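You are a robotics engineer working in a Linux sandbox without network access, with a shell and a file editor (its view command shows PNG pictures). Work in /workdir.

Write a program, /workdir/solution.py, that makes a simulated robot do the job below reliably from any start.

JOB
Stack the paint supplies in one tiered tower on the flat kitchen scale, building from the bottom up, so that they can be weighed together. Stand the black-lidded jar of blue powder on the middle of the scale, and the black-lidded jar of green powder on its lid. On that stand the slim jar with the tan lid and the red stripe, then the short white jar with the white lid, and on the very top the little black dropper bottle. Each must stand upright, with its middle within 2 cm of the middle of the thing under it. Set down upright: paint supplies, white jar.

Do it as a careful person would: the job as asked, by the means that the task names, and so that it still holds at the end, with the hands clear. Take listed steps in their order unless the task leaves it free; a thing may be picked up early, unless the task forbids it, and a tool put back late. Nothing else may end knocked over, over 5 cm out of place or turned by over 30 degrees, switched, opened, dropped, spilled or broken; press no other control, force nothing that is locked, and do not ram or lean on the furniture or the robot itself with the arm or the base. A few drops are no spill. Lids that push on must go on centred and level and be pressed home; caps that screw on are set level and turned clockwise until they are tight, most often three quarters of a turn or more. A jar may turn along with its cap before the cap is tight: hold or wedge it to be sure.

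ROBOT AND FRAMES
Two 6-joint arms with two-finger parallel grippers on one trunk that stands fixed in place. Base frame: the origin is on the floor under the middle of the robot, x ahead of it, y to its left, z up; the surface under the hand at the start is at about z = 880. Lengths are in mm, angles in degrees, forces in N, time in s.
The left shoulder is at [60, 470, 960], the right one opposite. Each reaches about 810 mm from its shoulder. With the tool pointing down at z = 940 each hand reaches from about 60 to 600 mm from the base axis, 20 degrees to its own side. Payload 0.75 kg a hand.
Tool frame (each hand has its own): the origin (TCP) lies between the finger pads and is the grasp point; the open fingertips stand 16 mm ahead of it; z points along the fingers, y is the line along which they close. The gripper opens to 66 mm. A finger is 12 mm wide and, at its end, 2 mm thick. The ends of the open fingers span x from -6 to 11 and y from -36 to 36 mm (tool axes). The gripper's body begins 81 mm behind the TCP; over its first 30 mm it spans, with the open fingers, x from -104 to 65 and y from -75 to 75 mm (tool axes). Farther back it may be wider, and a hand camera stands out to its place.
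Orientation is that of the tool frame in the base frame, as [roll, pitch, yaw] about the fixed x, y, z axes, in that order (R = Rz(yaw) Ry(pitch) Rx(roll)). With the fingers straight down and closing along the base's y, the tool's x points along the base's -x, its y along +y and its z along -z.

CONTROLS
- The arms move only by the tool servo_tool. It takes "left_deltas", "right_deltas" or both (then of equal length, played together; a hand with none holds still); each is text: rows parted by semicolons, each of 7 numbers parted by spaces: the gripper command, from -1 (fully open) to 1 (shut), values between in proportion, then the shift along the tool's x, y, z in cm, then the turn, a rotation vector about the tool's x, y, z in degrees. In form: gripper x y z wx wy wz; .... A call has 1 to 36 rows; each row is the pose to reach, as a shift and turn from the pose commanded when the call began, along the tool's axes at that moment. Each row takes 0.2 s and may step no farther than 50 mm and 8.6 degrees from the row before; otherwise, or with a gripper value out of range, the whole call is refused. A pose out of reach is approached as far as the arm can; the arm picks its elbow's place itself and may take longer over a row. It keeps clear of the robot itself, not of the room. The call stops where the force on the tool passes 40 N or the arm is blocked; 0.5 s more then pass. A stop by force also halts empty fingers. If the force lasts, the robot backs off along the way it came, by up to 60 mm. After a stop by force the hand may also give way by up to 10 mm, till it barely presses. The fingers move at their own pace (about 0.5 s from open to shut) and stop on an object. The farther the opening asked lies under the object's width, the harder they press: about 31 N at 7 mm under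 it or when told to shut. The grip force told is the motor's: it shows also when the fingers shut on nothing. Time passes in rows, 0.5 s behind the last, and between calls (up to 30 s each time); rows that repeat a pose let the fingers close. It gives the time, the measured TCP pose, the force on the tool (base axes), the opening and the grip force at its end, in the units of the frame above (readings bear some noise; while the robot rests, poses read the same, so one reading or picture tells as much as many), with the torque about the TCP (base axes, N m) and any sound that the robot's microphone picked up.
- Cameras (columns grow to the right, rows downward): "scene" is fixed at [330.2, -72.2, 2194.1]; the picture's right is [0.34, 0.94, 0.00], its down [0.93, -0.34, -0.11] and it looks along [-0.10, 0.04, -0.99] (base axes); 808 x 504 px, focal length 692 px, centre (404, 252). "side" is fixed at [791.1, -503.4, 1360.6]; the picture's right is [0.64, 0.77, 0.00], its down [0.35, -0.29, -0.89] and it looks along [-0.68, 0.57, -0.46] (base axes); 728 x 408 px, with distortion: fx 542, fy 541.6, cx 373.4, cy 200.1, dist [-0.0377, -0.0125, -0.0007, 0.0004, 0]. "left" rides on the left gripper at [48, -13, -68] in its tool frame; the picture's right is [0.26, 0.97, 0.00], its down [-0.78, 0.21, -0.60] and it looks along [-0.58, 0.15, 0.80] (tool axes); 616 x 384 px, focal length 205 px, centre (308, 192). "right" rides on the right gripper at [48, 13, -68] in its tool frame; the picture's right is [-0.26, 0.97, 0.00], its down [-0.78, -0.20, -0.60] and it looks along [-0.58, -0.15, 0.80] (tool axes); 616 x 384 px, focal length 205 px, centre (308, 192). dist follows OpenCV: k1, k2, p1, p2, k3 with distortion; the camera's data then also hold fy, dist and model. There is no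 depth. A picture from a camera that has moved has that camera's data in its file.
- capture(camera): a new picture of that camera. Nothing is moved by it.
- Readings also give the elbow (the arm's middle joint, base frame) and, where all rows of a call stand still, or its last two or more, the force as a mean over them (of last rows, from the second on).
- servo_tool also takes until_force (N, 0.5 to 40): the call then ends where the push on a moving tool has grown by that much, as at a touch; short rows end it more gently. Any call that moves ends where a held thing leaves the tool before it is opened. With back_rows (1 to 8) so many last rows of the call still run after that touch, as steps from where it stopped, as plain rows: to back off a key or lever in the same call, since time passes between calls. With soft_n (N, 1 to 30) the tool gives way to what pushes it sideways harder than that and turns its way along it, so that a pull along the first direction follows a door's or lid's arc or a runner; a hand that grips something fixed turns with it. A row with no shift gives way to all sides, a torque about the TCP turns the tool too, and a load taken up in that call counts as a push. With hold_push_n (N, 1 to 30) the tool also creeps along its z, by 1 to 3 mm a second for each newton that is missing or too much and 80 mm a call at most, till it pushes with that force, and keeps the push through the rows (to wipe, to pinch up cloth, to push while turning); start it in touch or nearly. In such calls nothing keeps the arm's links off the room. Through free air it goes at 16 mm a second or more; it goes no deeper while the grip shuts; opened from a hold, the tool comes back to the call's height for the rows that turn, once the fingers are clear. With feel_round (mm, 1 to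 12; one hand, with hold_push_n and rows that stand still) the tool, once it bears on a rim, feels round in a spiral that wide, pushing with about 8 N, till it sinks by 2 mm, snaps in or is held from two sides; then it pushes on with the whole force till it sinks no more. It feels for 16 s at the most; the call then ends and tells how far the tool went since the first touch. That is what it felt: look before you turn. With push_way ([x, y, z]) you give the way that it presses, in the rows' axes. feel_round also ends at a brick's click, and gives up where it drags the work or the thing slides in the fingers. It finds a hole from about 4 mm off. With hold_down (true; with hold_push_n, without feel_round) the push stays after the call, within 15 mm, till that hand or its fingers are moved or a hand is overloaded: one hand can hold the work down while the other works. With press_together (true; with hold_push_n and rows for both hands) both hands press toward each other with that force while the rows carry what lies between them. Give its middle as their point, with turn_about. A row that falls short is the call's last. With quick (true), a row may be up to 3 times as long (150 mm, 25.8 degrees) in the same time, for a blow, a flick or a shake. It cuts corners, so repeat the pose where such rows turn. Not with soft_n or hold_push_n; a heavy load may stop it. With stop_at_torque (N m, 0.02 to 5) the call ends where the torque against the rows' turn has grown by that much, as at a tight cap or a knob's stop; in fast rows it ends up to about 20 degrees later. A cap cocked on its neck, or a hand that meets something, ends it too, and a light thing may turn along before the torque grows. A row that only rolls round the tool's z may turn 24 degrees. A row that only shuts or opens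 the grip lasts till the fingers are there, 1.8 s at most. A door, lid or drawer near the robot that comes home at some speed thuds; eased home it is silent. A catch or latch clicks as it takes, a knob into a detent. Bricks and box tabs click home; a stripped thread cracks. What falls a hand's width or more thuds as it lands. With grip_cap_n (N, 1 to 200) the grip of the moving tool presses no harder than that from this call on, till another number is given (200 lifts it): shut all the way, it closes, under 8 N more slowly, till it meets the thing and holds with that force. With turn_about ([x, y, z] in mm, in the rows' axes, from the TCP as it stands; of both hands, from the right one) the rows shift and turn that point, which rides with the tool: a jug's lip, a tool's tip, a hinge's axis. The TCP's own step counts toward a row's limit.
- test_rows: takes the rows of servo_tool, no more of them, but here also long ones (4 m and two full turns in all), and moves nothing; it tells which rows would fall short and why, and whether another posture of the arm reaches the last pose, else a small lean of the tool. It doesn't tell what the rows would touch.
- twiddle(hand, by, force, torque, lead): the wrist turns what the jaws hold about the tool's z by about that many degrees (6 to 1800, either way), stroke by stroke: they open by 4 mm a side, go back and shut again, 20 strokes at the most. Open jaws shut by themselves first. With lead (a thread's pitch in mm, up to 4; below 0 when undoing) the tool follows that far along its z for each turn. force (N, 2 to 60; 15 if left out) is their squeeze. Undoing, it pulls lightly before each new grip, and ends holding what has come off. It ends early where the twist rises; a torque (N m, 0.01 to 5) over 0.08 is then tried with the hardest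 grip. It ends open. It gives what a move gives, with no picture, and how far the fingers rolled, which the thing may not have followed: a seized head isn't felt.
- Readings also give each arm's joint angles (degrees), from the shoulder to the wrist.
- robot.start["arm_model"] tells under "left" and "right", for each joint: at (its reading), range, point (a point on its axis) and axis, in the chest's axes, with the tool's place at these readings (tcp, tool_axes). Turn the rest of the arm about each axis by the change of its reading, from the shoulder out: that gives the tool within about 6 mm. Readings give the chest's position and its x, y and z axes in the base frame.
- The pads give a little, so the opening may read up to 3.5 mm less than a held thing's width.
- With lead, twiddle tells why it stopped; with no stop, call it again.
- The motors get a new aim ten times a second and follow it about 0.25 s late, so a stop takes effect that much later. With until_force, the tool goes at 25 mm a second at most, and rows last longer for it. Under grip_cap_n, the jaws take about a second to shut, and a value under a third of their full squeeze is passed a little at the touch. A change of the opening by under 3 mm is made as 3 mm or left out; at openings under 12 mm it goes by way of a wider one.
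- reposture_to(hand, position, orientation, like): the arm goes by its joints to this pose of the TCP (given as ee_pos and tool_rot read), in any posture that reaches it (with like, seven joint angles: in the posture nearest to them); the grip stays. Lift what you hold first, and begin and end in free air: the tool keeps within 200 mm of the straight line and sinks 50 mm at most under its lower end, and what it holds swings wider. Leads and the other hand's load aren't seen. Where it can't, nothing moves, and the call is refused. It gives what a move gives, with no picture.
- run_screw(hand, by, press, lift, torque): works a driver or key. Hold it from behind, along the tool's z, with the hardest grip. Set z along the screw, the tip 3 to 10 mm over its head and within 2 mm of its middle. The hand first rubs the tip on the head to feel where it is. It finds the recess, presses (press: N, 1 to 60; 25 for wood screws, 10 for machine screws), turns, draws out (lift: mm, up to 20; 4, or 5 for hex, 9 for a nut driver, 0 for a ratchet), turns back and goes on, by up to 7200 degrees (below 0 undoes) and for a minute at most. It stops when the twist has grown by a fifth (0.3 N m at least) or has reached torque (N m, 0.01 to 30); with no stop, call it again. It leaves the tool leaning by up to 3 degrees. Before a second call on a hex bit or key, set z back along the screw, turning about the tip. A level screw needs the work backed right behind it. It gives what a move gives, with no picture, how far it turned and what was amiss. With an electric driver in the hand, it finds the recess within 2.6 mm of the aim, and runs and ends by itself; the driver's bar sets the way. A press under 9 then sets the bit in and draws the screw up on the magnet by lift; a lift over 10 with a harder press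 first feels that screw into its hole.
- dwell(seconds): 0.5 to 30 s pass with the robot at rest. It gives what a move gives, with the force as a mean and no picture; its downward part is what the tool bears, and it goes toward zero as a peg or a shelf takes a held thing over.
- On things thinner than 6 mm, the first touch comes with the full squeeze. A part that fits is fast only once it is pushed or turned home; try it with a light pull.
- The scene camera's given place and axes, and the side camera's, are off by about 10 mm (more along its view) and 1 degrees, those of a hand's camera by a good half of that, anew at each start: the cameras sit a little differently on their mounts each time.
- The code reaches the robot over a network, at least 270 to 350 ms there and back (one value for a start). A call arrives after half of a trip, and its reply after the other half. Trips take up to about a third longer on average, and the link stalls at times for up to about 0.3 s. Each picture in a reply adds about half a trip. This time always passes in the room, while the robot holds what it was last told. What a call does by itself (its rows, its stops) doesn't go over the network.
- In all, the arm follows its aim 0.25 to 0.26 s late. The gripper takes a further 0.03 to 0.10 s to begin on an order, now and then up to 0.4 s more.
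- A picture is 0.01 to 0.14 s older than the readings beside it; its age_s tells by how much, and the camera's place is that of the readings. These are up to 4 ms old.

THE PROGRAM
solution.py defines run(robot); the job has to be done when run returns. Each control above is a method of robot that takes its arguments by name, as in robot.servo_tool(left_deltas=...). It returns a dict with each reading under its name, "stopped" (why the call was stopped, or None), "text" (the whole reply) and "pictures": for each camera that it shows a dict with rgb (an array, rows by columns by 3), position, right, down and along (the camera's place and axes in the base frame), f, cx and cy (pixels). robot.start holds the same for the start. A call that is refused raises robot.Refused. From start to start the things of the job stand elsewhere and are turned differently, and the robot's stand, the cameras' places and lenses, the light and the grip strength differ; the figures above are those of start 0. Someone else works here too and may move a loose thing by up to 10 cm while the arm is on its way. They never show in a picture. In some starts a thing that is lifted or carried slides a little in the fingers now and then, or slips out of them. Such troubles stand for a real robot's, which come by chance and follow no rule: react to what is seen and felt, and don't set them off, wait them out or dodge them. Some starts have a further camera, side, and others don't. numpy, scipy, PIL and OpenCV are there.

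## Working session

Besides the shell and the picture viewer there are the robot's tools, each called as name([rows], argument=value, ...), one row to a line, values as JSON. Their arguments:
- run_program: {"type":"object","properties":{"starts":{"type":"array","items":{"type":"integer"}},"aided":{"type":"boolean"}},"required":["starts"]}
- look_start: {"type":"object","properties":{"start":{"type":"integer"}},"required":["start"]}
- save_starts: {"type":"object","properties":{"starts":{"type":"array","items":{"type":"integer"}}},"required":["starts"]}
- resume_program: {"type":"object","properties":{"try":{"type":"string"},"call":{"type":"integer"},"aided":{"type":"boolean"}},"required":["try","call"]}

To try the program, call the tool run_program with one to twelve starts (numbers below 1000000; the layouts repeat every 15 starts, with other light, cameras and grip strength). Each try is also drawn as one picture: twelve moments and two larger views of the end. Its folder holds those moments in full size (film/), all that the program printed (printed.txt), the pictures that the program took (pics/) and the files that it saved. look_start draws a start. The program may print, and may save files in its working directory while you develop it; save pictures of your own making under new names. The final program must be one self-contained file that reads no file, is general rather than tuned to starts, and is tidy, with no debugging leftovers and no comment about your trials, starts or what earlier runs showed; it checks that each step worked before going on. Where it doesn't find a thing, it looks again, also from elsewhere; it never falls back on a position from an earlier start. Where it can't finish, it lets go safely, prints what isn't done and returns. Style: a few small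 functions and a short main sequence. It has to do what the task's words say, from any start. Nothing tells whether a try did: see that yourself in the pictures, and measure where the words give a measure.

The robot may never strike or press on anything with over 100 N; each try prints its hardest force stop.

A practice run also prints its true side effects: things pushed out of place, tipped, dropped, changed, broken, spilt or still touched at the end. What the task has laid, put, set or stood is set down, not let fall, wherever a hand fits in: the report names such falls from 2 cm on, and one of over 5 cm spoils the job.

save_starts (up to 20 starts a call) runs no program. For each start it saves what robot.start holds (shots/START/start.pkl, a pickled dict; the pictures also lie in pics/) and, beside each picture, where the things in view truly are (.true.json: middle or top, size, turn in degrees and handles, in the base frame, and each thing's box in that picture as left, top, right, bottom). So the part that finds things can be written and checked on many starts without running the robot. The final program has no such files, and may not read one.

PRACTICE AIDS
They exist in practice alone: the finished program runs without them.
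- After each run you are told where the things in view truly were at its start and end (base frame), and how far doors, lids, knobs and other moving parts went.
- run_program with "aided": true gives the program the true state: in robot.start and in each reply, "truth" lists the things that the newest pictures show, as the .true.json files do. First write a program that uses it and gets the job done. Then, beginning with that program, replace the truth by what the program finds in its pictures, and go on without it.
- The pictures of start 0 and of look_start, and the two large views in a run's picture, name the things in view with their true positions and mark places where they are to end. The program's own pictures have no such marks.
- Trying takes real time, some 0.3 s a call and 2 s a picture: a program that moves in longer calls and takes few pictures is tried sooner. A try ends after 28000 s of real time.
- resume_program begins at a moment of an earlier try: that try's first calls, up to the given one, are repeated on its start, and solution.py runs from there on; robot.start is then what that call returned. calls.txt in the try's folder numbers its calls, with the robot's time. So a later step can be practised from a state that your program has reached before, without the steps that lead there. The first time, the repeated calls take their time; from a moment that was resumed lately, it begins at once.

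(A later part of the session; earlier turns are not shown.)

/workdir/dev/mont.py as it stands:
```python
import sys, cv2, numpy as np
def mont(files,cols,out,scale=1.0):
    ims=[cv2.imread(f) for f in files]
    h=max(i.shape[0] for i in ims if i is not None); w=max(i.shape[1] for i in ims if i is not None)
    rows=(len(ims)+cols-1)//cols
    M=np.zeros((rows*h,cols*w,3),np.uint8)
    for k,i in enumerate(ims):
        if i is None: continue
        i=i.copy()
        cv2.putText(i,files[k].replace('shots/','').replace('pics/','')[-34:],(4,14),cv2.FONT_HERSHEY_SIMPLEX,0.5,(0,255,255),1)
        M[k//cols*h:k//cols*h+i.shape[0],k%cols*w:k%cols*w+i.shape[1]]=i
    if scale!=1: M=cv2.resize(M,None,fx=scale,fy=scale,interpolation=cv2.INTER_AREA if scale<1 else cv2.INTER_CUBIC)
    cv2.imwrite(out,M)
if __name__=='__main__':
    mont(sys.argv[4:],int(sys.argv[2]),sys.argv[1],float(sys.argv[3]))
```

View /workdir/dev/m1.png

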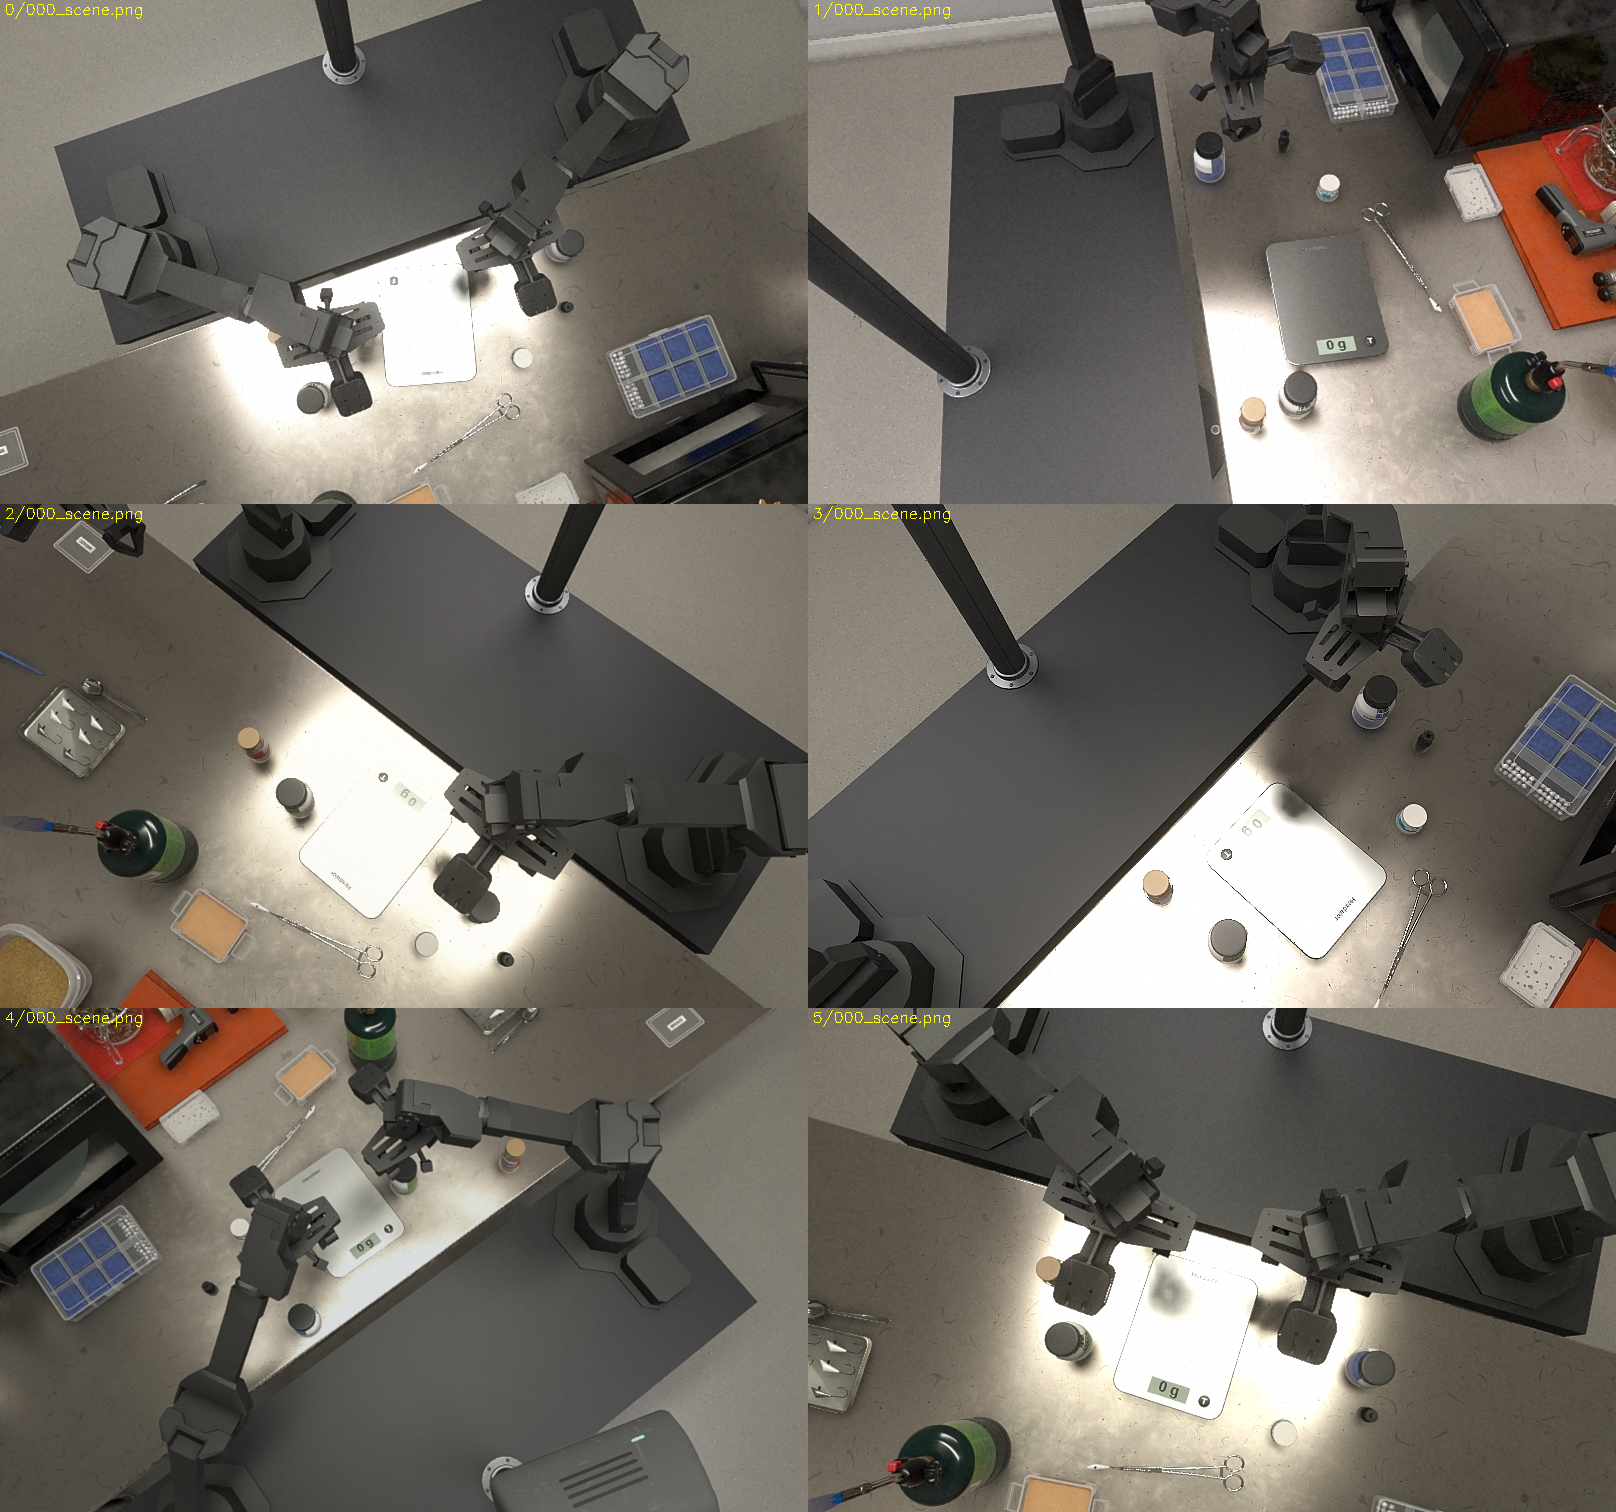

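View /workdir/dev/m2.png

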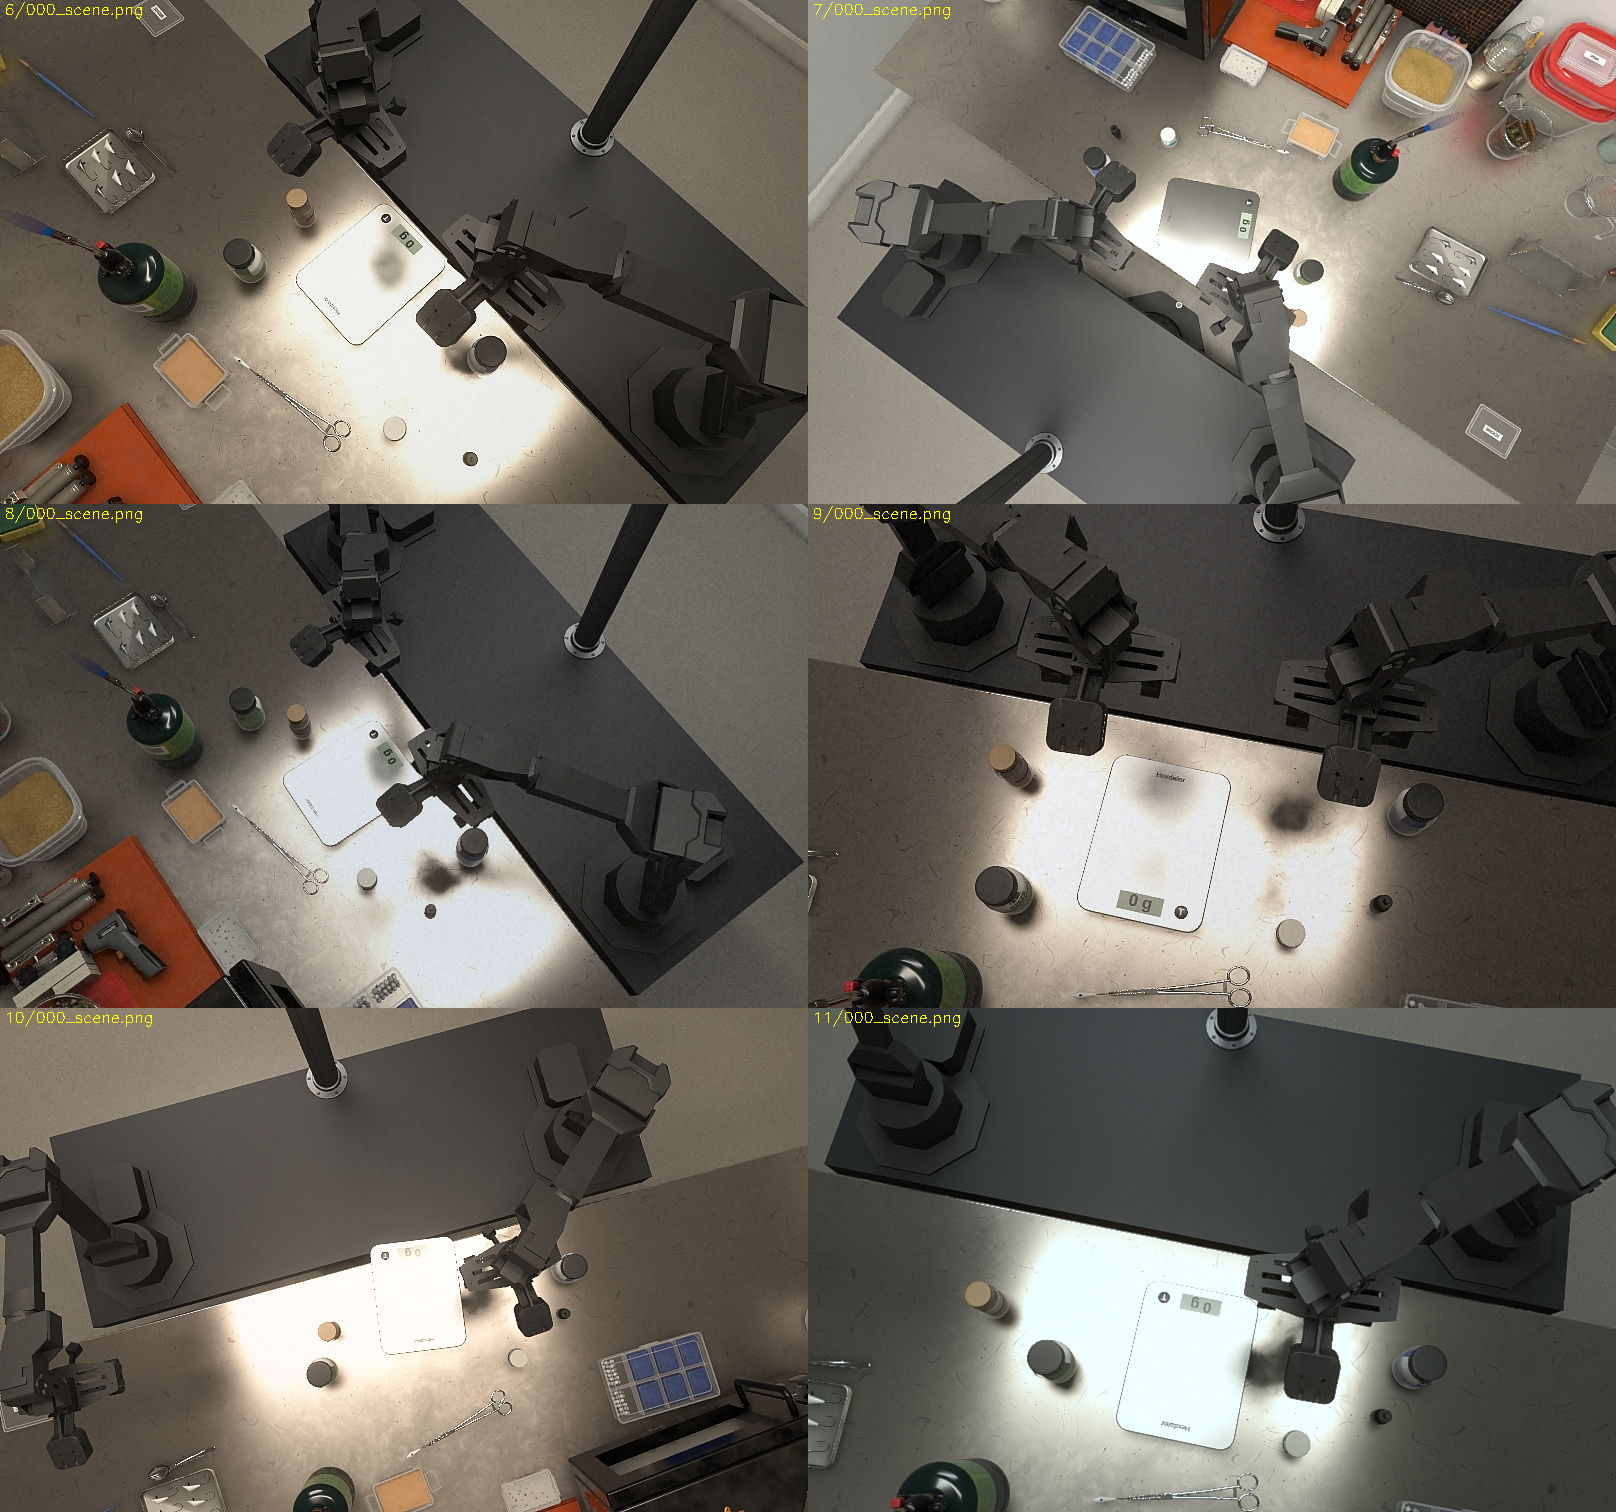

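```bash
cd /workdir; python3 dev/mont.py dev/m4.png 2 1 shots/{0,3,5}/pics/000_{left,right}.png; python3 dev/mont.py dev/m5.png 2 1 shots/{0,2,4,7,9,14}/pics/000_side.png
```

```text
(no output)
```

View /workdir/dev/m4.png

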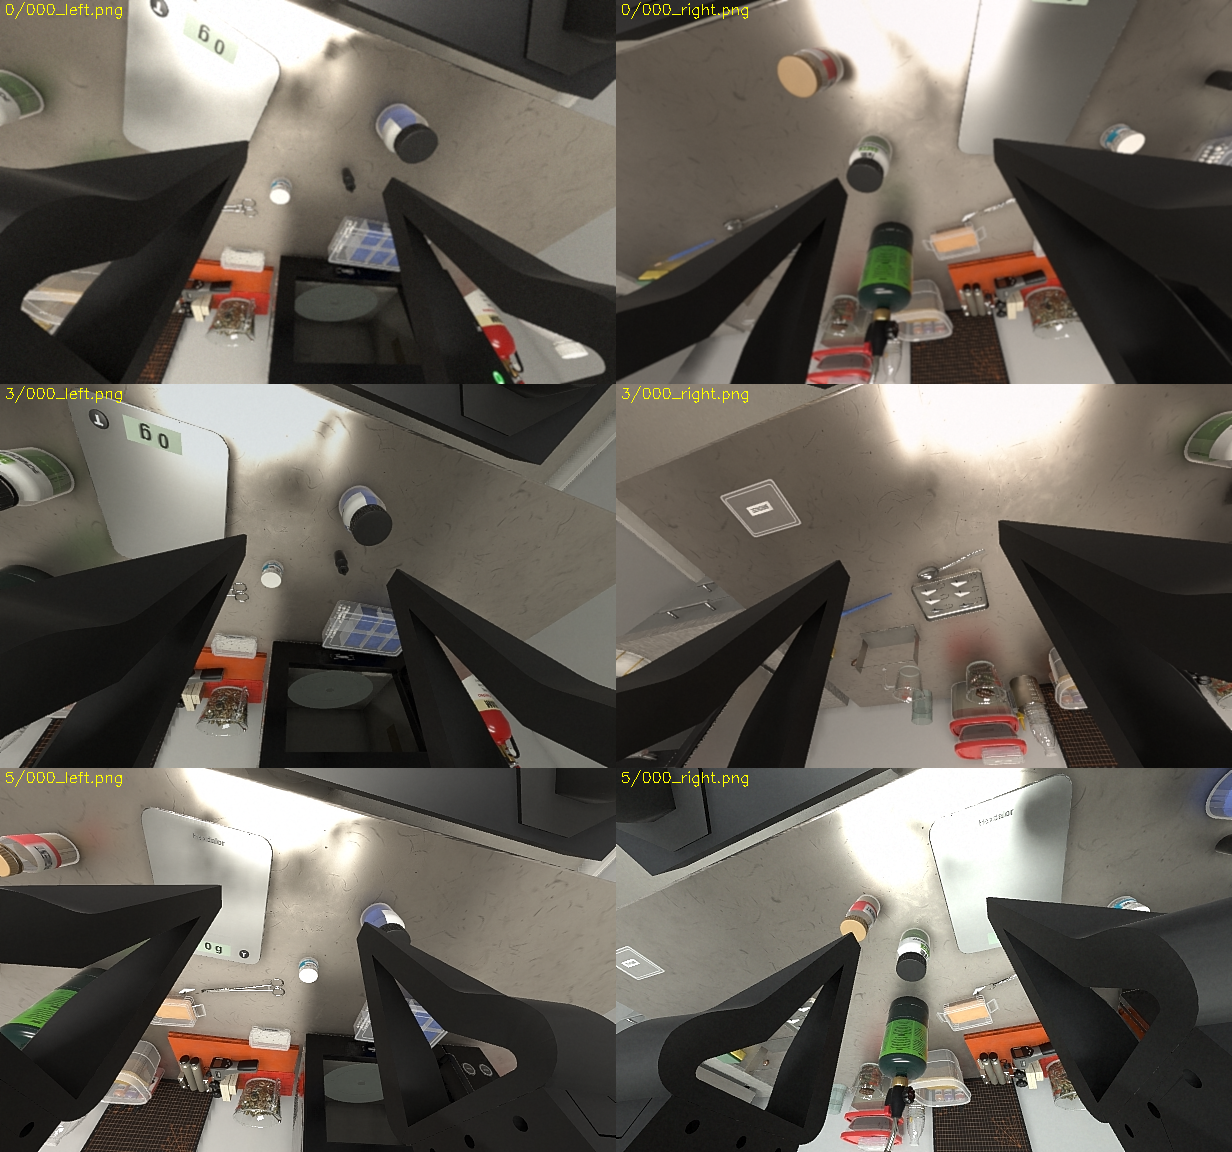

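View /workdir/dev/m5.png

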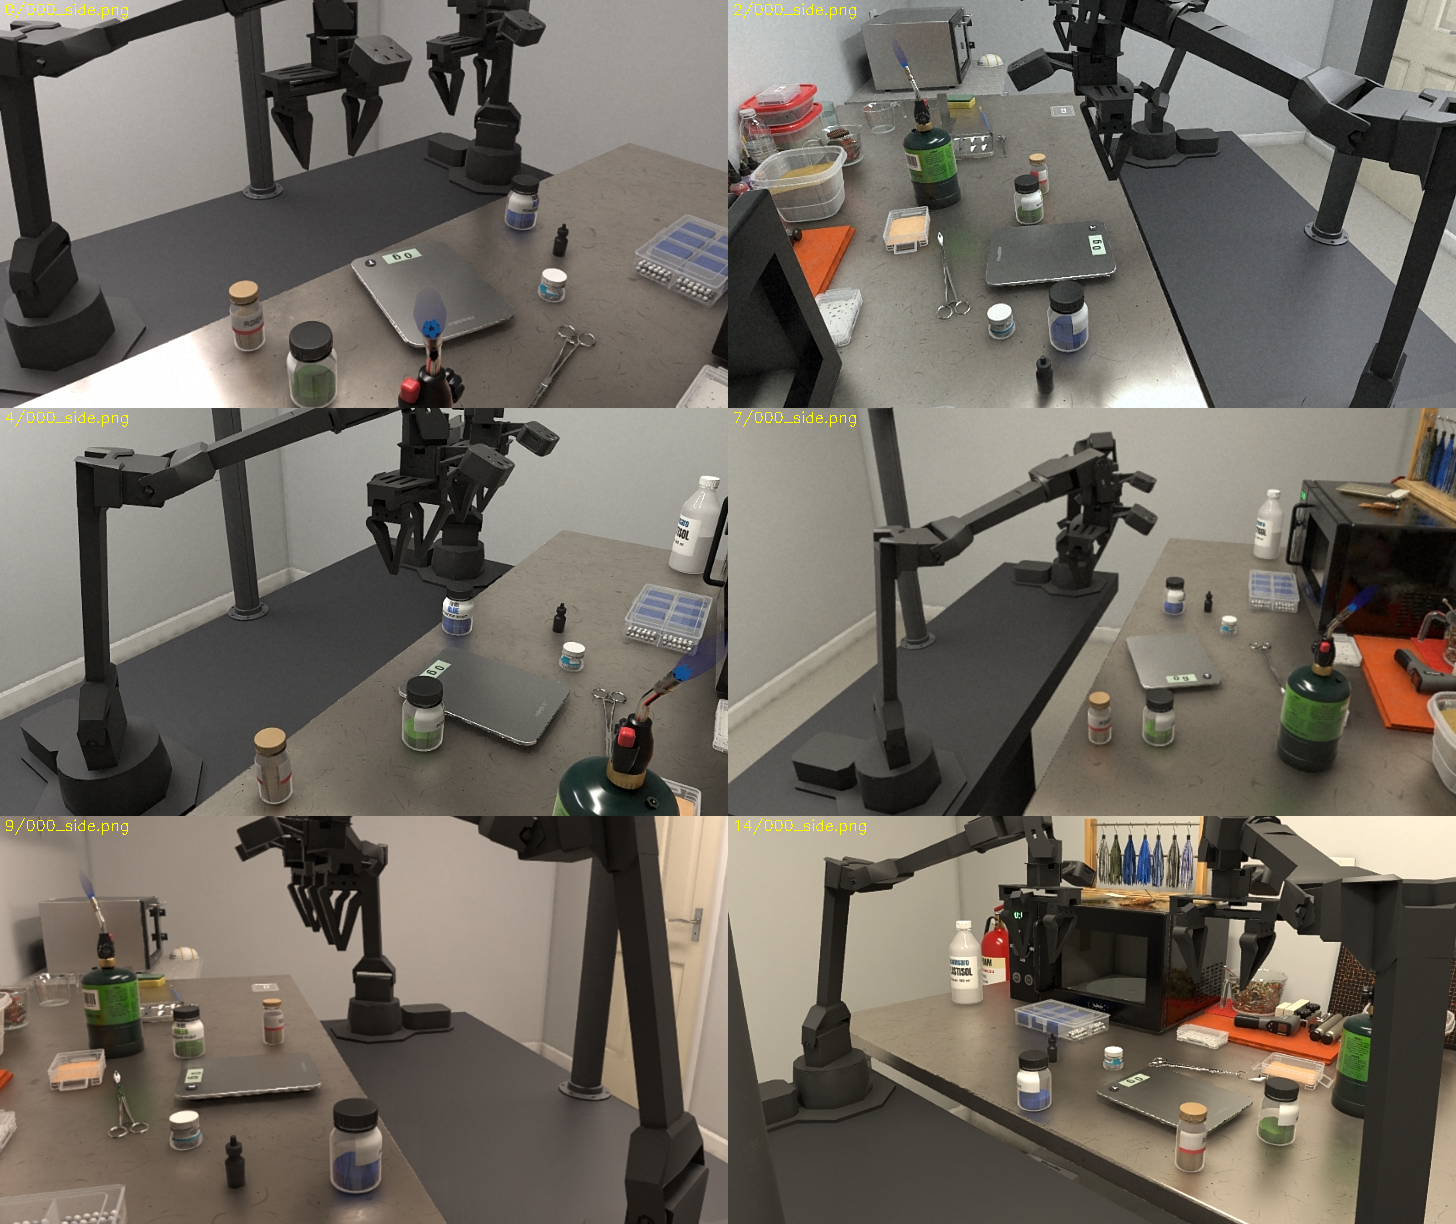

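```bash
cd /workdir; cat > dev/mounts.py <<'E'
import pickle, numpy as np
from scipy.spatial.transform import Rotation as Ro
np.set_printoptions(precision=2,suppress=True,linewidth=200)
for s in range(20):
    d=pickle.load(open(f'shots/{s}/start.pkl','rb'))
    for h in ('left',):
        R=Ro.from_euler('xyz',d[h+'_tool_rot'],degrees=True).as_matrix(); p=np.array(d[h+'_ee_pos'])
        c=d['pictures'][h]
        print(s,h,R.T@(c['position']-p),R.T@c['right'],R.T@c['along'],c['f'],c['rgb'].shape,c['cx'],c['cy'],c.get('dist'), d['pictures']['right']['f'], 'scene',d['pictures']['scene'].get('dist'))
E
python3 dev/mounts.py
python3 - <<'E'
import cv2, numpy as np
a=cv2.imread('/workdir/shots/9/pics/000_side.png')[260:390,150:400]
b=cv2.imread('/workdir/shots/0/pics/000_side.png')[270:400,200:450]
c=cv2.imread('/workdir/shots/9/pics/000_side.png')[0:150,210:460]
d=cv2.imread('/workdir/shots/0/pics/000_side.png')[20:170,240:490]
M=np.vstack([np.hstack([a,b]),np.hstack([c,d])])
M=(255*(M/255.)**0.7).astype(np.uint8)
cv2.imwrite('/workdir/dev/z.png',cv2.resize(M,None,fx=2.6,fy=2.6,interpolation=cv2.INTER_CUBIC))
E
```

```text
0 left [ 47.53 -11.99 -67.76] [ 0.26  0.97 -0.  ] [-0.58  0.15  0.8 ] 205.0 (384, 616, 3) 308.0 192.0 None 205.0 scene None
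1 left [ 47.46 -13.52 -68.15] [0.26 0.97 0.  ] [-0.58  0.15  0.8 ] 205.0 (384, 616, 3) 308.0 192.0 None 205.0 scene None
2 left [ 46.96 -12.91 -68.17] [ 0.26  0.97 -0.  ] [-0.58  0.15  0.8 ] 205.0 (384, 616, 3) 308.0 192.0 None 205.0 scene None
3 left [ 46.86 -12.62 -68.35] [0.26 0.97 0.  ] [-0.58  0.15  0.8 ] 205.0 (384, 616, 3) 308.0 192.0 None 205.0 scene None
4 left [ 48.06 -12.89 -68.09] [ 0.26  0.97 -0.  ] [-0.58  0.15  0.8 ] 205.0 (384, 616, 3) 308.0 192.0 None 205.0 scene None
5 left [ 49.65 -12.72 -66.75] [ 0.26  0.97 -0.  ] [-0.58  0.15  0.8 ] 205.0 (384, 616, 3) 308.0 192.0 None 205.0 scene None
6 left [ 47.86 -13.09 -68.19] [0.25 0.97 0.  ] [-0.58  0.15  0.8 ] 205.0 (384, 616, 3) 308.0 192.0 None 205.0 scene None
7 left [ 47.66 -11.89 -67.98] [ 0.26  0.97 -0.  ] [-0.58  0.15  0.8 ] 205.0 (384, 616, 3) 308.0 192.0 None 205.0 scene None
8 left [ 47.18 -11.41 -68.17] [0.26 0.97 0.  ] [-0.58  0.15  0.8 ] 205.0 (384, 616, 3) 308.0 192.0 None 205.0 scene None
9 left [ 47.15 -12.29 -67.98] [ 0.26  0.97 -0.  ] [-0.58  0.15  0.8 ] 205.0 (384, 616, 3) 308.0 192.0 None 205.0 scene None
10 left [ 47.16 -13.52 -68.15] [ 0.26  0.97 -0.  ] [-0.58  0.15  0.8 ] 205.0 (384, 616, 3) 308.0 192.0 None 205.0 scene None
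11 left [ 48.15 -12.83 -68.13] [0.26 0.97 0.  ] [-0.58  0.15  0.8 ] 205.0 (384, 616, 3) 308.0 192.0 None 205.0 scene None
12 left [ 46.88 -12.79 -68.31] [0.25 0.97 0.  ] [-0.58  0.15  0.8 ] 205.0 (384, 616, 3) 308.0 192.0 None 205.0 scene None
13 left [ 46.44 -12.6  -68.55] [ 0.26  0.97 -0.  ] [-0.58  0.15  0.8 ] 205.0 (384, 616, 3) 308.0 192.0 None 205.0 scene None
14 left [ 47.67 -12.07 -67.82] [ 0.25  0.97 -0.  ] [-0.58  0.15  0.8 ] 205.0 (384, 616, 3) 308.0 192.0 None 205.0 scene None
15 left [ 47.03 -13.06 -68.5 ] [ 0.26  0.97 -0.  ] [-0.57  0.15  0.8 ] 205.0 (384, 616, 3) 308.0 192.0 None 205.0 scene None
16 left [ 48.16 -12.4  -68.46] [0.25 0.97 0.  ] [-0.58  0.15  0.8 ] 205.0 (384, 616, 3) 308.0 192.0 None 205.0 scene None
17 left [ 47.16 -11.6  -68.26] [0.26 0.97 0.  ] [-0.58  0.15  0.8 ] 205.0 (384, 616, 3) 308.0 192.0 None 205.0 scene None
18 left [ 47.66 -13.42 -68.15] [ 0.26  0.97 -0.  ] [-0.58  0.15  0.8 ] 205.0 (384, 616, 3) 308.0 192.0 None 205.0 scene None
19 left [ 48.35 -12.89 -68.28] [0.25 0.97 0.  ] [-0.58  0.15  0.8 ] 205.0 (384, 616, 3) 308.0 192.0 None 205.0 scene None
```

View /workdir/dev/z.png

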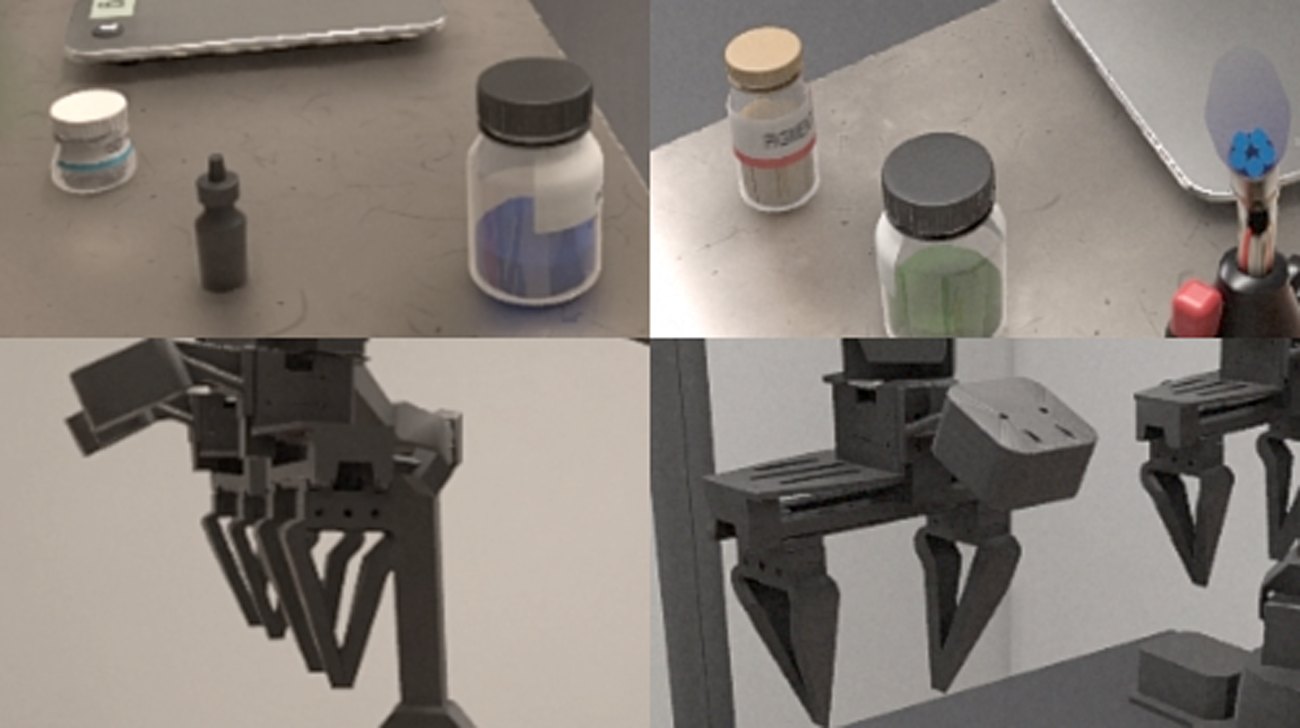

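```bash
cd /workdir; python3 dev/mont.py dev/m4.png 4 0.62 shots/{0,1,2,3,4,5,6,7,8,9,10,11,12,13,14,15,16,17,18,19}/pics/000_left.png
```

```text
(no output)
```

View /workdir/dev/m4.png

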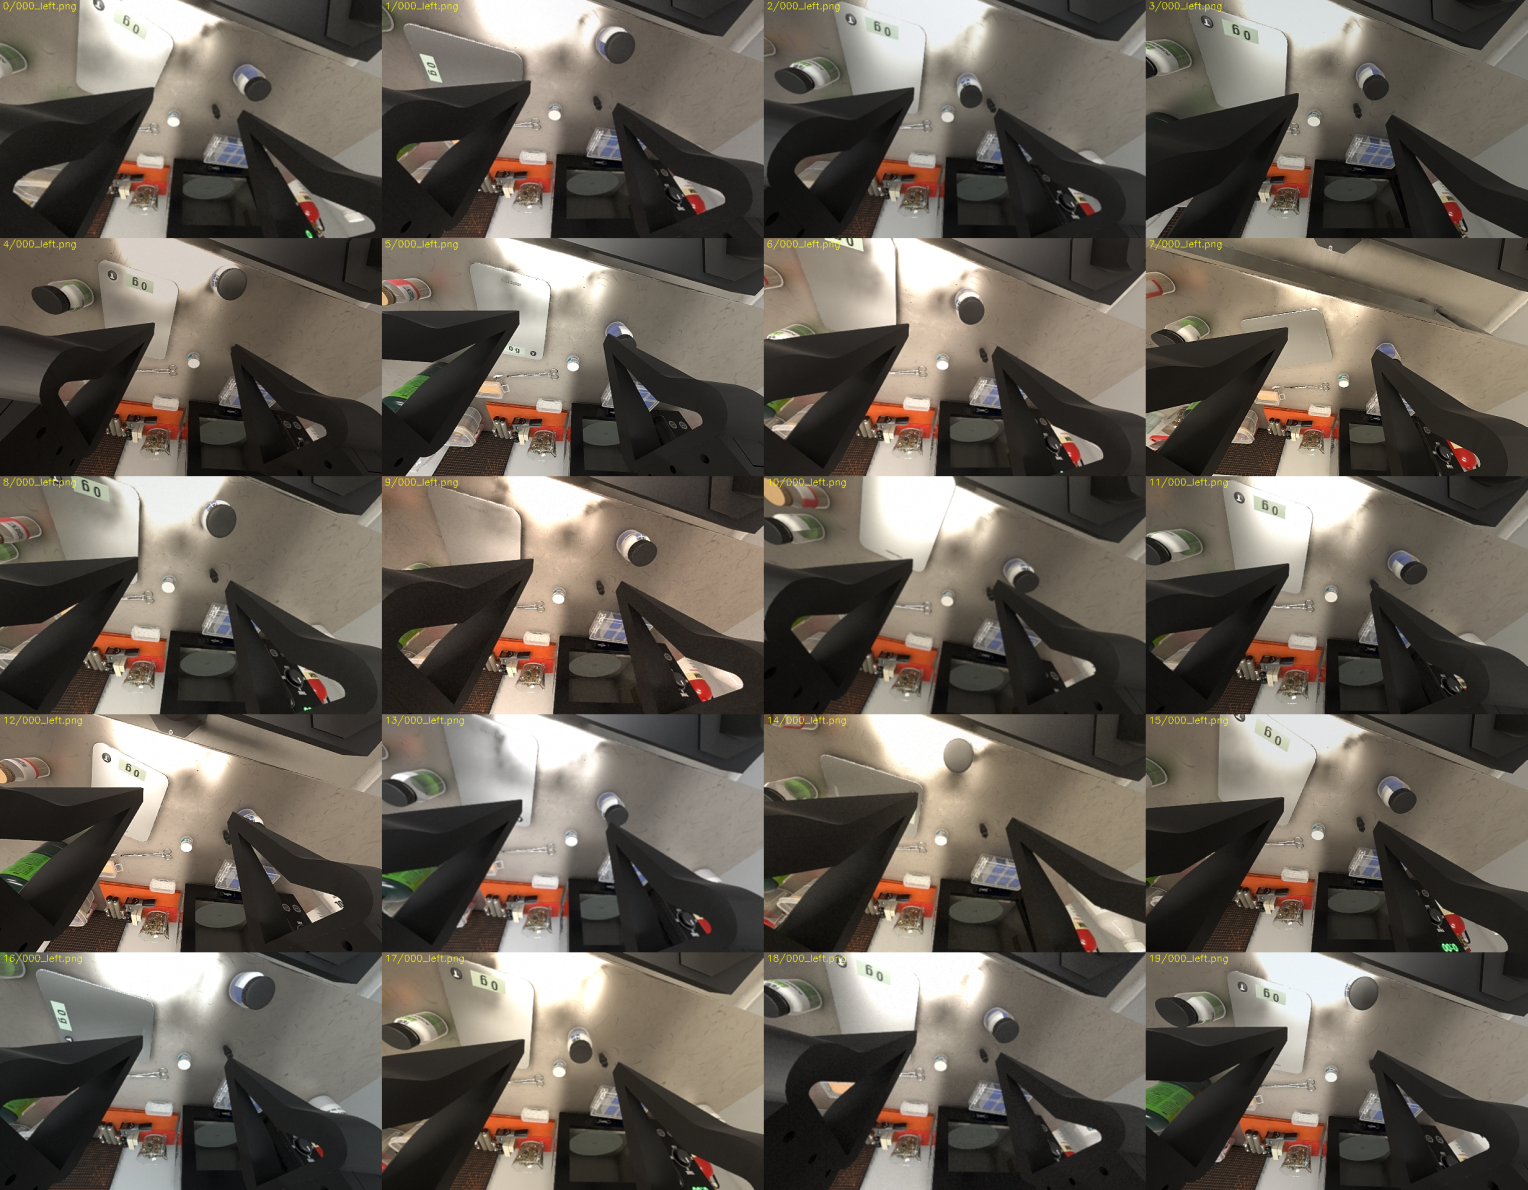

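```bash
cd /workdir; cat > dev/explore1.py <<'E'
import numpy as np, pickle, time, os
from scipy.spatial.transform import Rotation as Ro
np.set_printoptions(precision=1,suppress=True,linewidth=200)
SH={'left':np.array([60,470,960.]),'right':np.array([60,-470,960.])}
def frame(az,al):
    az,al=np.radians([az,al])
    z=np.array([np.cos(az)*np.cos(al),np.sin(az)*np.cos(al),-np.sin(al)])
    y=np.array([-np.sin(az),np.cos(az),0])
    return np.column_stack([np.cross(y,z),y,z])
def radial(h,p): return np.degrees(np.arctan2(p[1]-SH[h][1],p[0]-SH[h][0]))
def pose(r,h): return np.array(r[h+'_ee_pos']),Ro.from_euler('xyz',r[h+'_tool_rot'],degrees=True).as_matrix()
def run(robot):
    print(os.getcwd(), os.listdir('.'), [m for m in dir(robot) if not m.startswith('_')])
    log=[robot.start]; st={'r':robot.start}
    def note(tag,r,h,p=None,R=None):
        log.append(dict(r,tag=tag)); st['r']=r
        q,Q=pose(r,h)
        print(tag,'t',r['t'],r['stopped'],list(r['pictures']),q,'err',None if p is None else q-p,None if R is None else Ro.from_matrix(Q@R.T).as_rotvec(degrees=True),r[h+'_joint angles'],r[h+'_wrist_force'])
    def move(h,p,R,g=-1,tag=''):
        q,Q=pose(st['r'],h)
        d=Q.T@(p-q); w=Ro.from_matrix(Q.T@R).as_rotvec(degrees=True)
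        n=int(max(1,np.ceil(np.linalg.norm(d)/25),np.ceil(np.linalg.norm(w)/6)))
        rows=['%g '%g+' '.join('%.3f'%v for v in np.r_[d/10,w]*k/n) for k in range(1,n+1)]
        t=time.time()
        r=robot.servo_tool(**{h+'_deltas':';'.join(rows)})
        note(tag+' %.1fs'%(time.time()-t),r,h,p,R)
        return r
    h='left'
    for p,al in [((250,300,1100),60),((250,300,1100),40),((300,200,1050),45),((300,100,1050),45),((300,100,1200),25),((330,50,1250),20),((250,150,1100),70),((330,330,1020),30),((330,330,1020),55)]:
        p=np.array(p,float); R=frame(radial(h,p),al)
        r=move(h,p,R,tag='a'); 
        r=move(h,p,R,tag='b')
    print(r['text'])
    print(r.keys())
    for cam in ('scene','left'):
        t=time.time(); r=robot.capture(camera=cam); print(cam,time.time()-t,r.keys(),r['text'])
    p=np.array([200,400,1150.]); R=frame(radial(h,p),60)
    t=time.time(); r=robot.reposture_to(hand=h,position=list(p),orientation=list(Ro.from_matrix(R).as_euler('xyz',degrees=True)))
    note('repost %.1f'%(time.time()-t),r,h,p,R)
    t=time.time(); r=robot.dwell(seconds=0.5); note('dwell %.1f'%(time.time()-t),r,h,p,R)
    print(robot.test_rows(left_deltas='-1 0 0 10 0 0 0; -1 0 0 80 0 0 0')['text'])
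    pickle.dump(log,open('log.pkl','wb'))
E
cp dev/explore1.py solution.py
```

```text
(no output)
```

run_program(starts=[0], aided=true)

```text
start 0: the program ran to its end; ended at 33 s after 23 calls; force stops 0; side effects: none; picture: runs/002_start0/film.png
truly, at the start (base frame, mm): powder paint jar middle [292.0, 265.0, 923.0], turned 95.0 degrees; kitchen scale middle [343.0, -24.0, 889.0], turned -105.0 degrees; powder paint jar middle [397.0, -263.0, 923.0], turned -108.0 degrees; lid middle [292.0, 265.0, 962.0], turned 95.0 degrees; pigment jar middle [271.0, -280.0, 921.0], turned 112.0 degrees; lid middle [397.0, -263.0, 962.0], turned -108.0 degrees; glitter jar middle [460.0, 120.0, 897.0], turned -90.0 degrees; lid middle [271.0, -280.0, 962.0], turned 112.0 degrees; scent dropper middle [400.0, 230.0, 902.0], turned -90.0 degrees; lid middle [460.0, 120.0, 913.0], turned -90.0 degrees; kitchen scale tare button middle [246.0, -55.0, 899.0], slid to -0.0 (shut 0.0, open 2.0); dropper cap middle [400.0, 230.0, 928.0], turned -90.0 degrees; gas valve knob middle [610.0, -282.0, 1076.0], turned to 90.0 degrees (shut 0.0, open 180.0); igniter button middle [612.0, -319.0, 1096.0], slid to -0.0 (shut 0.0, open 5.0); gas torch middle [619.0, -312.0, 1109.0], turned -75.0 degrees; jig middle [582.0, -114.0, 889.0], turned -76.0 degrees
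truly, at the end (base frame, mm): powder paint jar middle [292.0, 265.0, 923.0], turned 95.0 degrees; kitchen scale middle [343.0, -24.0, 889.0], turned -105.0 degrees; powder paint jar middle [397.0, -263.0, 923.0], turned -108.0 degrees; lid middle [292.0, 265.0, 962.0], turned 95.0 degrees; pigment jar middle [271.0, -280.0, 921.0], turned 112.0 degrees; lid middle [397.0, -263.0, 962.0], turned -108.0 degrees; glitter jar middle [460.0, 120.0, 897.0], turned -90.0 degrees; lid middle [271.0, -280.0, 962.0], turned 112.0 degrees; scent dropper middle [400.0, 230.0, 902.0], turned -90.0 degrees; lid middle [460.0, 120.0, 913.0], turned -90.0 degrees; kitchen scale tare button middle [246.0, -55.0, 899.0], slid to -0.0 (shut 0.0, open 2.0); gas valve knob middle [610.0, -282.0, 1076.0], turned to 90.0 degrees (shut 0.0, open 180.0); dropper cap middle [400.0, 230.0, 928.0], turned -90.0 degrees; igniter button middle [612.0, -319.0, 1096.0], slid to -0.0 (shut 0.0, open 5.0); gas torch middle [619.0, -312.0, 1109.0], turned -75.0 degrees; jig middle [582.0, -114.0, 889.0], turned -76.0 degrees
truly, parts that move: kitchen scale tare button slides from 0 (shut) to 2 (open) mm: -0 at the start, -0 to -0 on the way, -0 at the end; gas valve knob turns from 0 (shut) to 180 (open) degrees: 90 at the start, 90 to 90 on the way, 90 at the end; igniter button slides from 0 (shut) to 5 (open) mm: -0 at the start, -0 to -0 on the way, -0 at the end; forceps ring handle turns from 0 (shut) to 24 (open) degrees: 0 at the start, 0 to 0 on the way, 0 at the end
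249.2  148.9 1095.4] err [-0.8 -1.1 -4.6] [ 0.8  0.4 -0.2] [59.6, -9.7, 0.0, 96.2, -0.1, 74.5, 0.0] [5.1, -10.0, 6.2]
a 2.7s t 24.4 None [] [ 329.8  331.3 1018.9] err [-0.2  1.3 -1.1] [-0.1  1.1 -0.4] [26.0, -40.3, 0.0, 151.0, 10.3, 10.4, -10.6] [11.4, -5.3, 3.7]
b 1.5s t 25.5 None [] [ 330.7  332.  1020. ] err [0.7 2.  0. ] [-0.4  0.2  0.4] [26.7, -40.4, 0.0, 151.3, 3.0, 9.2, -2.9] [10.7, -5.2, 4.8]
a 1.9s t 27.3 None [] [ 326.5  331.4 1020.3] err [-3.5  1.4  0.3] [-0.  -1.1 -0. ] [27.9, -32.3, 0.0, 134.6, -1.1, 41.8, 0.9] [-7.6, 5.0, -6.9]
b 0.9s t 28.4 None [] [ 328.7  328.8 1020.1] err [-1.3 -1.2  0.1] [-0.3 -0.1 -0.2] [27.7, -31.2, 0.0, 133.5, 0.2, 42.5, 0.0] [-8.9, 3.1, -8.3]
t: 28.4
left_ee_pos: [328.7, 328.8, 1020.1]
left_tool_rot: [-179.7, 35.2, 152.6]
left_wrist_force: [-8.9, 3.1, -8.3]
left_moment: [-0.14, -0.39, 0.03]
left_opening: 66.0
left_grasp_force: 0.1
left_joint angles: [27.7, -31.2, 0.0, 133.5, 0.2, 42.5, 0.0]
left_elbow: [-32.0, 518.1, 1247.0]
right_ee_pos: [309.3, -173.9, 1137.1]
right_tool_rot: [-179.5, -0.3, -180.0]
right_wrist_force: [-0.3, -1.4, -0.6]
right_moment: [0.01, 0.05, 0.02]
right_opening: 66.0
right_grasp_force: 0.0
right_joint angles: [50.0, 8.3, 0.0, 64.4, -0.1, 107.8, 49.9]
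right_elbow: [126.1, -392.0, 1248.1]
left joints allow a turn about the tool's z of: [170.0, -170.0]
chest position: [0.0, 0.2, 960.2]
chest axes: [[1.0, 0.0, 0.0], [0.0, 1.0, 0.0], [0.0, 0.0, 1.0]]
dict_keys(['stopped', 'text', 't', 'left_ee_pos', 'left_tool_rot', 'left_wrist_force', 'left_moment', 'left_opening', 'left_grasp_force', 'left_joint angles', 'left_elbow', 'right_ee_pos', 'right_tool_rot', 'right_wrist_force', 'right_moment', 'right_opening', 'right_grasp_force', 'right_joint angles', 'right_elbow', "left joints allow a turn about the tool's z of", 'chest position', 'chest axes', 'truth', 'pictures'])
scene 1.0756702423095703 dict_keys(['stopped', 'text', 'taken', 'truth', 'pictures']) taken
left 1.1892890930175781 dict_keys(['stopped', 'text', 'taken', 'truth', 'pictures']) taken
repost 2.2 t 31.2 None [] [ 201.9  399.1 1143. ] err [ 1.9 -0.9 -7. ] [ 0.6  0.9 -0. ] [26.9, -53.8, 0.0, 117.5, -0.3, 87.4, 0.1] [4.1, 1.5, -8.6]
dwell 1.3 t 32.6 None [] [ 201.4  399.2 1143.7] err [ 1.4 -0.8 -6.3] [ 0.6  0.8 -0.1] [27.2, -53.9, 0.0, 117.4, -0.4, 87.5, 0.3] [4.4, 1.4, -7.2]
left hand would fall short: row 2 (row 2: joint 2 at its end (1 is at the shoulder); short by 109.0 mm and 0.0 degrees; no clear posture reaches the last pose from here)
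```

```bash
cd /workdir; ls runs runs/002_start0 runs/002_start0/*/; head -18 runs/002_start0/printed.txt; head -5 runs/002_start0/calls.txt
```

```text
runs:
002_start0

runs/002_start0:
calls.txt
film
film.png
log.pkl
pics
printed.txt
solution.py

runs/002_start0/film/:
00_0s.png
01_5s.png
02_5s.png
03_11s.png
04_11s.png
05_17s.png
06_17s.png
07_24s.png
08_24s.png
09_29s.png
10_29s.png
11_33s.png

runs/002_start0/pics/:
000_left.json
000_left.png
000_right.json
000_right.png
000_scene.json
000_scene.png
000_side.json
000_side.png
023_scene.json
023_scene.png
024_left.json
024_left.png
/workdir/runs/002_start0 ['.link', 'solution.py', 'printed.txt', 'pics'] ['Refused', 'start']
a 4.1s t 2.5 None [] [ 249.7  298.7 1099.6] err [-0.3 -1.3 -0.4] [0.1 0.  0.3] [42.5, -38.7, 0.0, 120.7, -0.6, 68.1, 0.9] [6.8, -6.1, 9.0]
b 1.7s t 3.5 None [] [ 250.4  300.5 1099.5] err [ 0.4  0.5 -0.5] [-0.   0.  -0.2] [41.4, -38.9, 0.0, 120.9, 0.4, 68.0, -0.8] [5.0, -7.7, 4.9]
a 2.3s t 5.2 None [] [ 250.5  301.6 1101.1] err [0.5 1.6 1.1] [-0.2  0.4  0.2] [40.7, -51.1, 0.0, 134.3, 1.3, 47.0, -1.3] [7.8, -3.7, 8.9]
b 2.0s t 6.4 None [] [ 249.2  300.3 1099.5] err [-0.8  0.3 -0.5] [-0.3 -0.3 -0.3] [41.5, -51.5, 0.0, 135.1, 0.6, 46.0, -0.8] [7.2, -3.4, 6.7]
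a 2.4s t 8.4 None [] [ 298.5  204.3 1048.9] err [-1.5  4.3 -1.1] [ 0.  -0.1  0.4] [48.3, -25.8, 0.0, 128.5, -0.7, 32.4, 0.7] [-8.1, 8.0, -4.2]
b 1.5s t 9.6 None [] [ 299.4  199.  1050.5] err [-0.6 -1.   0.5] [ 0.  -0.2 -0.1] [48.7, -24.9, 0.0, 127.5, -0.4, 32.4, 0.4] [-7.1, 8.0, -4.5]
a 2.0s t 11.2 None [] [ 300.6  101.5 1050.2] err [0.6 1.5 0.2] [ 0.4 -0.1 -0. ] [57.0, -9.6, 0.0, 113.8, -0.5, 31.1, 0.1] [-6.4, 10.7, -3.9]
b 1.0s t 12.2 None [] [ 300.2   98.  1050.8] err [ 0.2 -2.   0.8] [-0.3 -0.   0.1] [57.1, -9.3, 0.0, 113.6, 0.0, 30.5, 0.2] [-5.3, 7.9, -1.9]
a 1.6s t 14.3 None [] [ 302.4   94.4 1185.6] err [  2.4  -5.6 -14.4] [ 1.7  1.4 -0.5] [56.8, -16.9, 0.0, 104.5, 1.5, 29.7, -1.5] [-0.2, -2.4, -7.0]
b 0.8s t 15.3 None [] [ 300.7   99.7 1200.4] err [ 0.7 -0.3  0.4] [ 0.  -0.  -0.1] [56.8, -18.5, 0.0, 104.4, 0.6, 29.2, -0.7] [0.7, -1.0, -6.1]
a 1.3s t 16.9 None [] [ 326.7   59.2 1265.2] err [-3.3  9.2 15.2] [-1.8 -0.9  0.5] [57.2, -10.1, 0.0, 88.3, -0.7, 29.9, 0.8] [-7.0, 11.2, -12.4]
b 1.1s t 17.9 None [] [ 330.2   50.2 1251.6] err [0.2 0.2 1.6] [-0.2 -0.2  0.1] [57.3, -8.2, 0.0, 87.8, -0.4, 30.1, 0.2] [-5.9, 9.6, -7.9]
a 2.0s t 20.6 None [] [ 252.4  144.9 1103.1] err [ 2.4 -5.1  3.1] [-0.5 -0.6 -0.2] [59.5, -9.7, 0.0, 95.1, -0.3, 73.9, -0.1] [3.5, -4.9, 6.2]
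b 1.5s t 21.6 None [] [ 249.2  148.9 1095.4] err [-0.8 -1.1 -4.6] [ 0.8  0.4 -0.2] [59.6, -9.7, 0.0, 96.2, -0.1, 74.5, 0.0] [5.1, -10.0, 6.2]
a 2.7s t 24.4 None [] [ 329.8  331.3 1018.9] err [-0.2  1.3 -1.1] [-0.1  1.1 -0.4] [26.0, -40.3, 0.0, 151.0, 10.3, 10.4, -10.6] [11.4, -5.3, 3.7]
b 1.5s t 25.5 None [] [ 330.7  332.  1020. ] err [0.7 2.  0. ] [-0.4  0.2  0.4] [26.7, -40.4, 0.0, 151.3, 3.0, 9.2, -2.9] [10.7, -5.2, 4.8]
a 1.9s t 27.3 None [] [ 326.5  331.4 1020.3] err [-3.5  1.4  0.3] [-0.  -1.1 -0. ] [27.9, -32.3, 0.0, 134.6, -1.1, 41.8, 0.9] [-7.6, 5.0, -6.9]
1 2.5 s servo_tool
2 3.5 s servo_tool
3 5.2 s servo_tool
4 6.4 s servo_tool
5 8.4 s servo_tool
```

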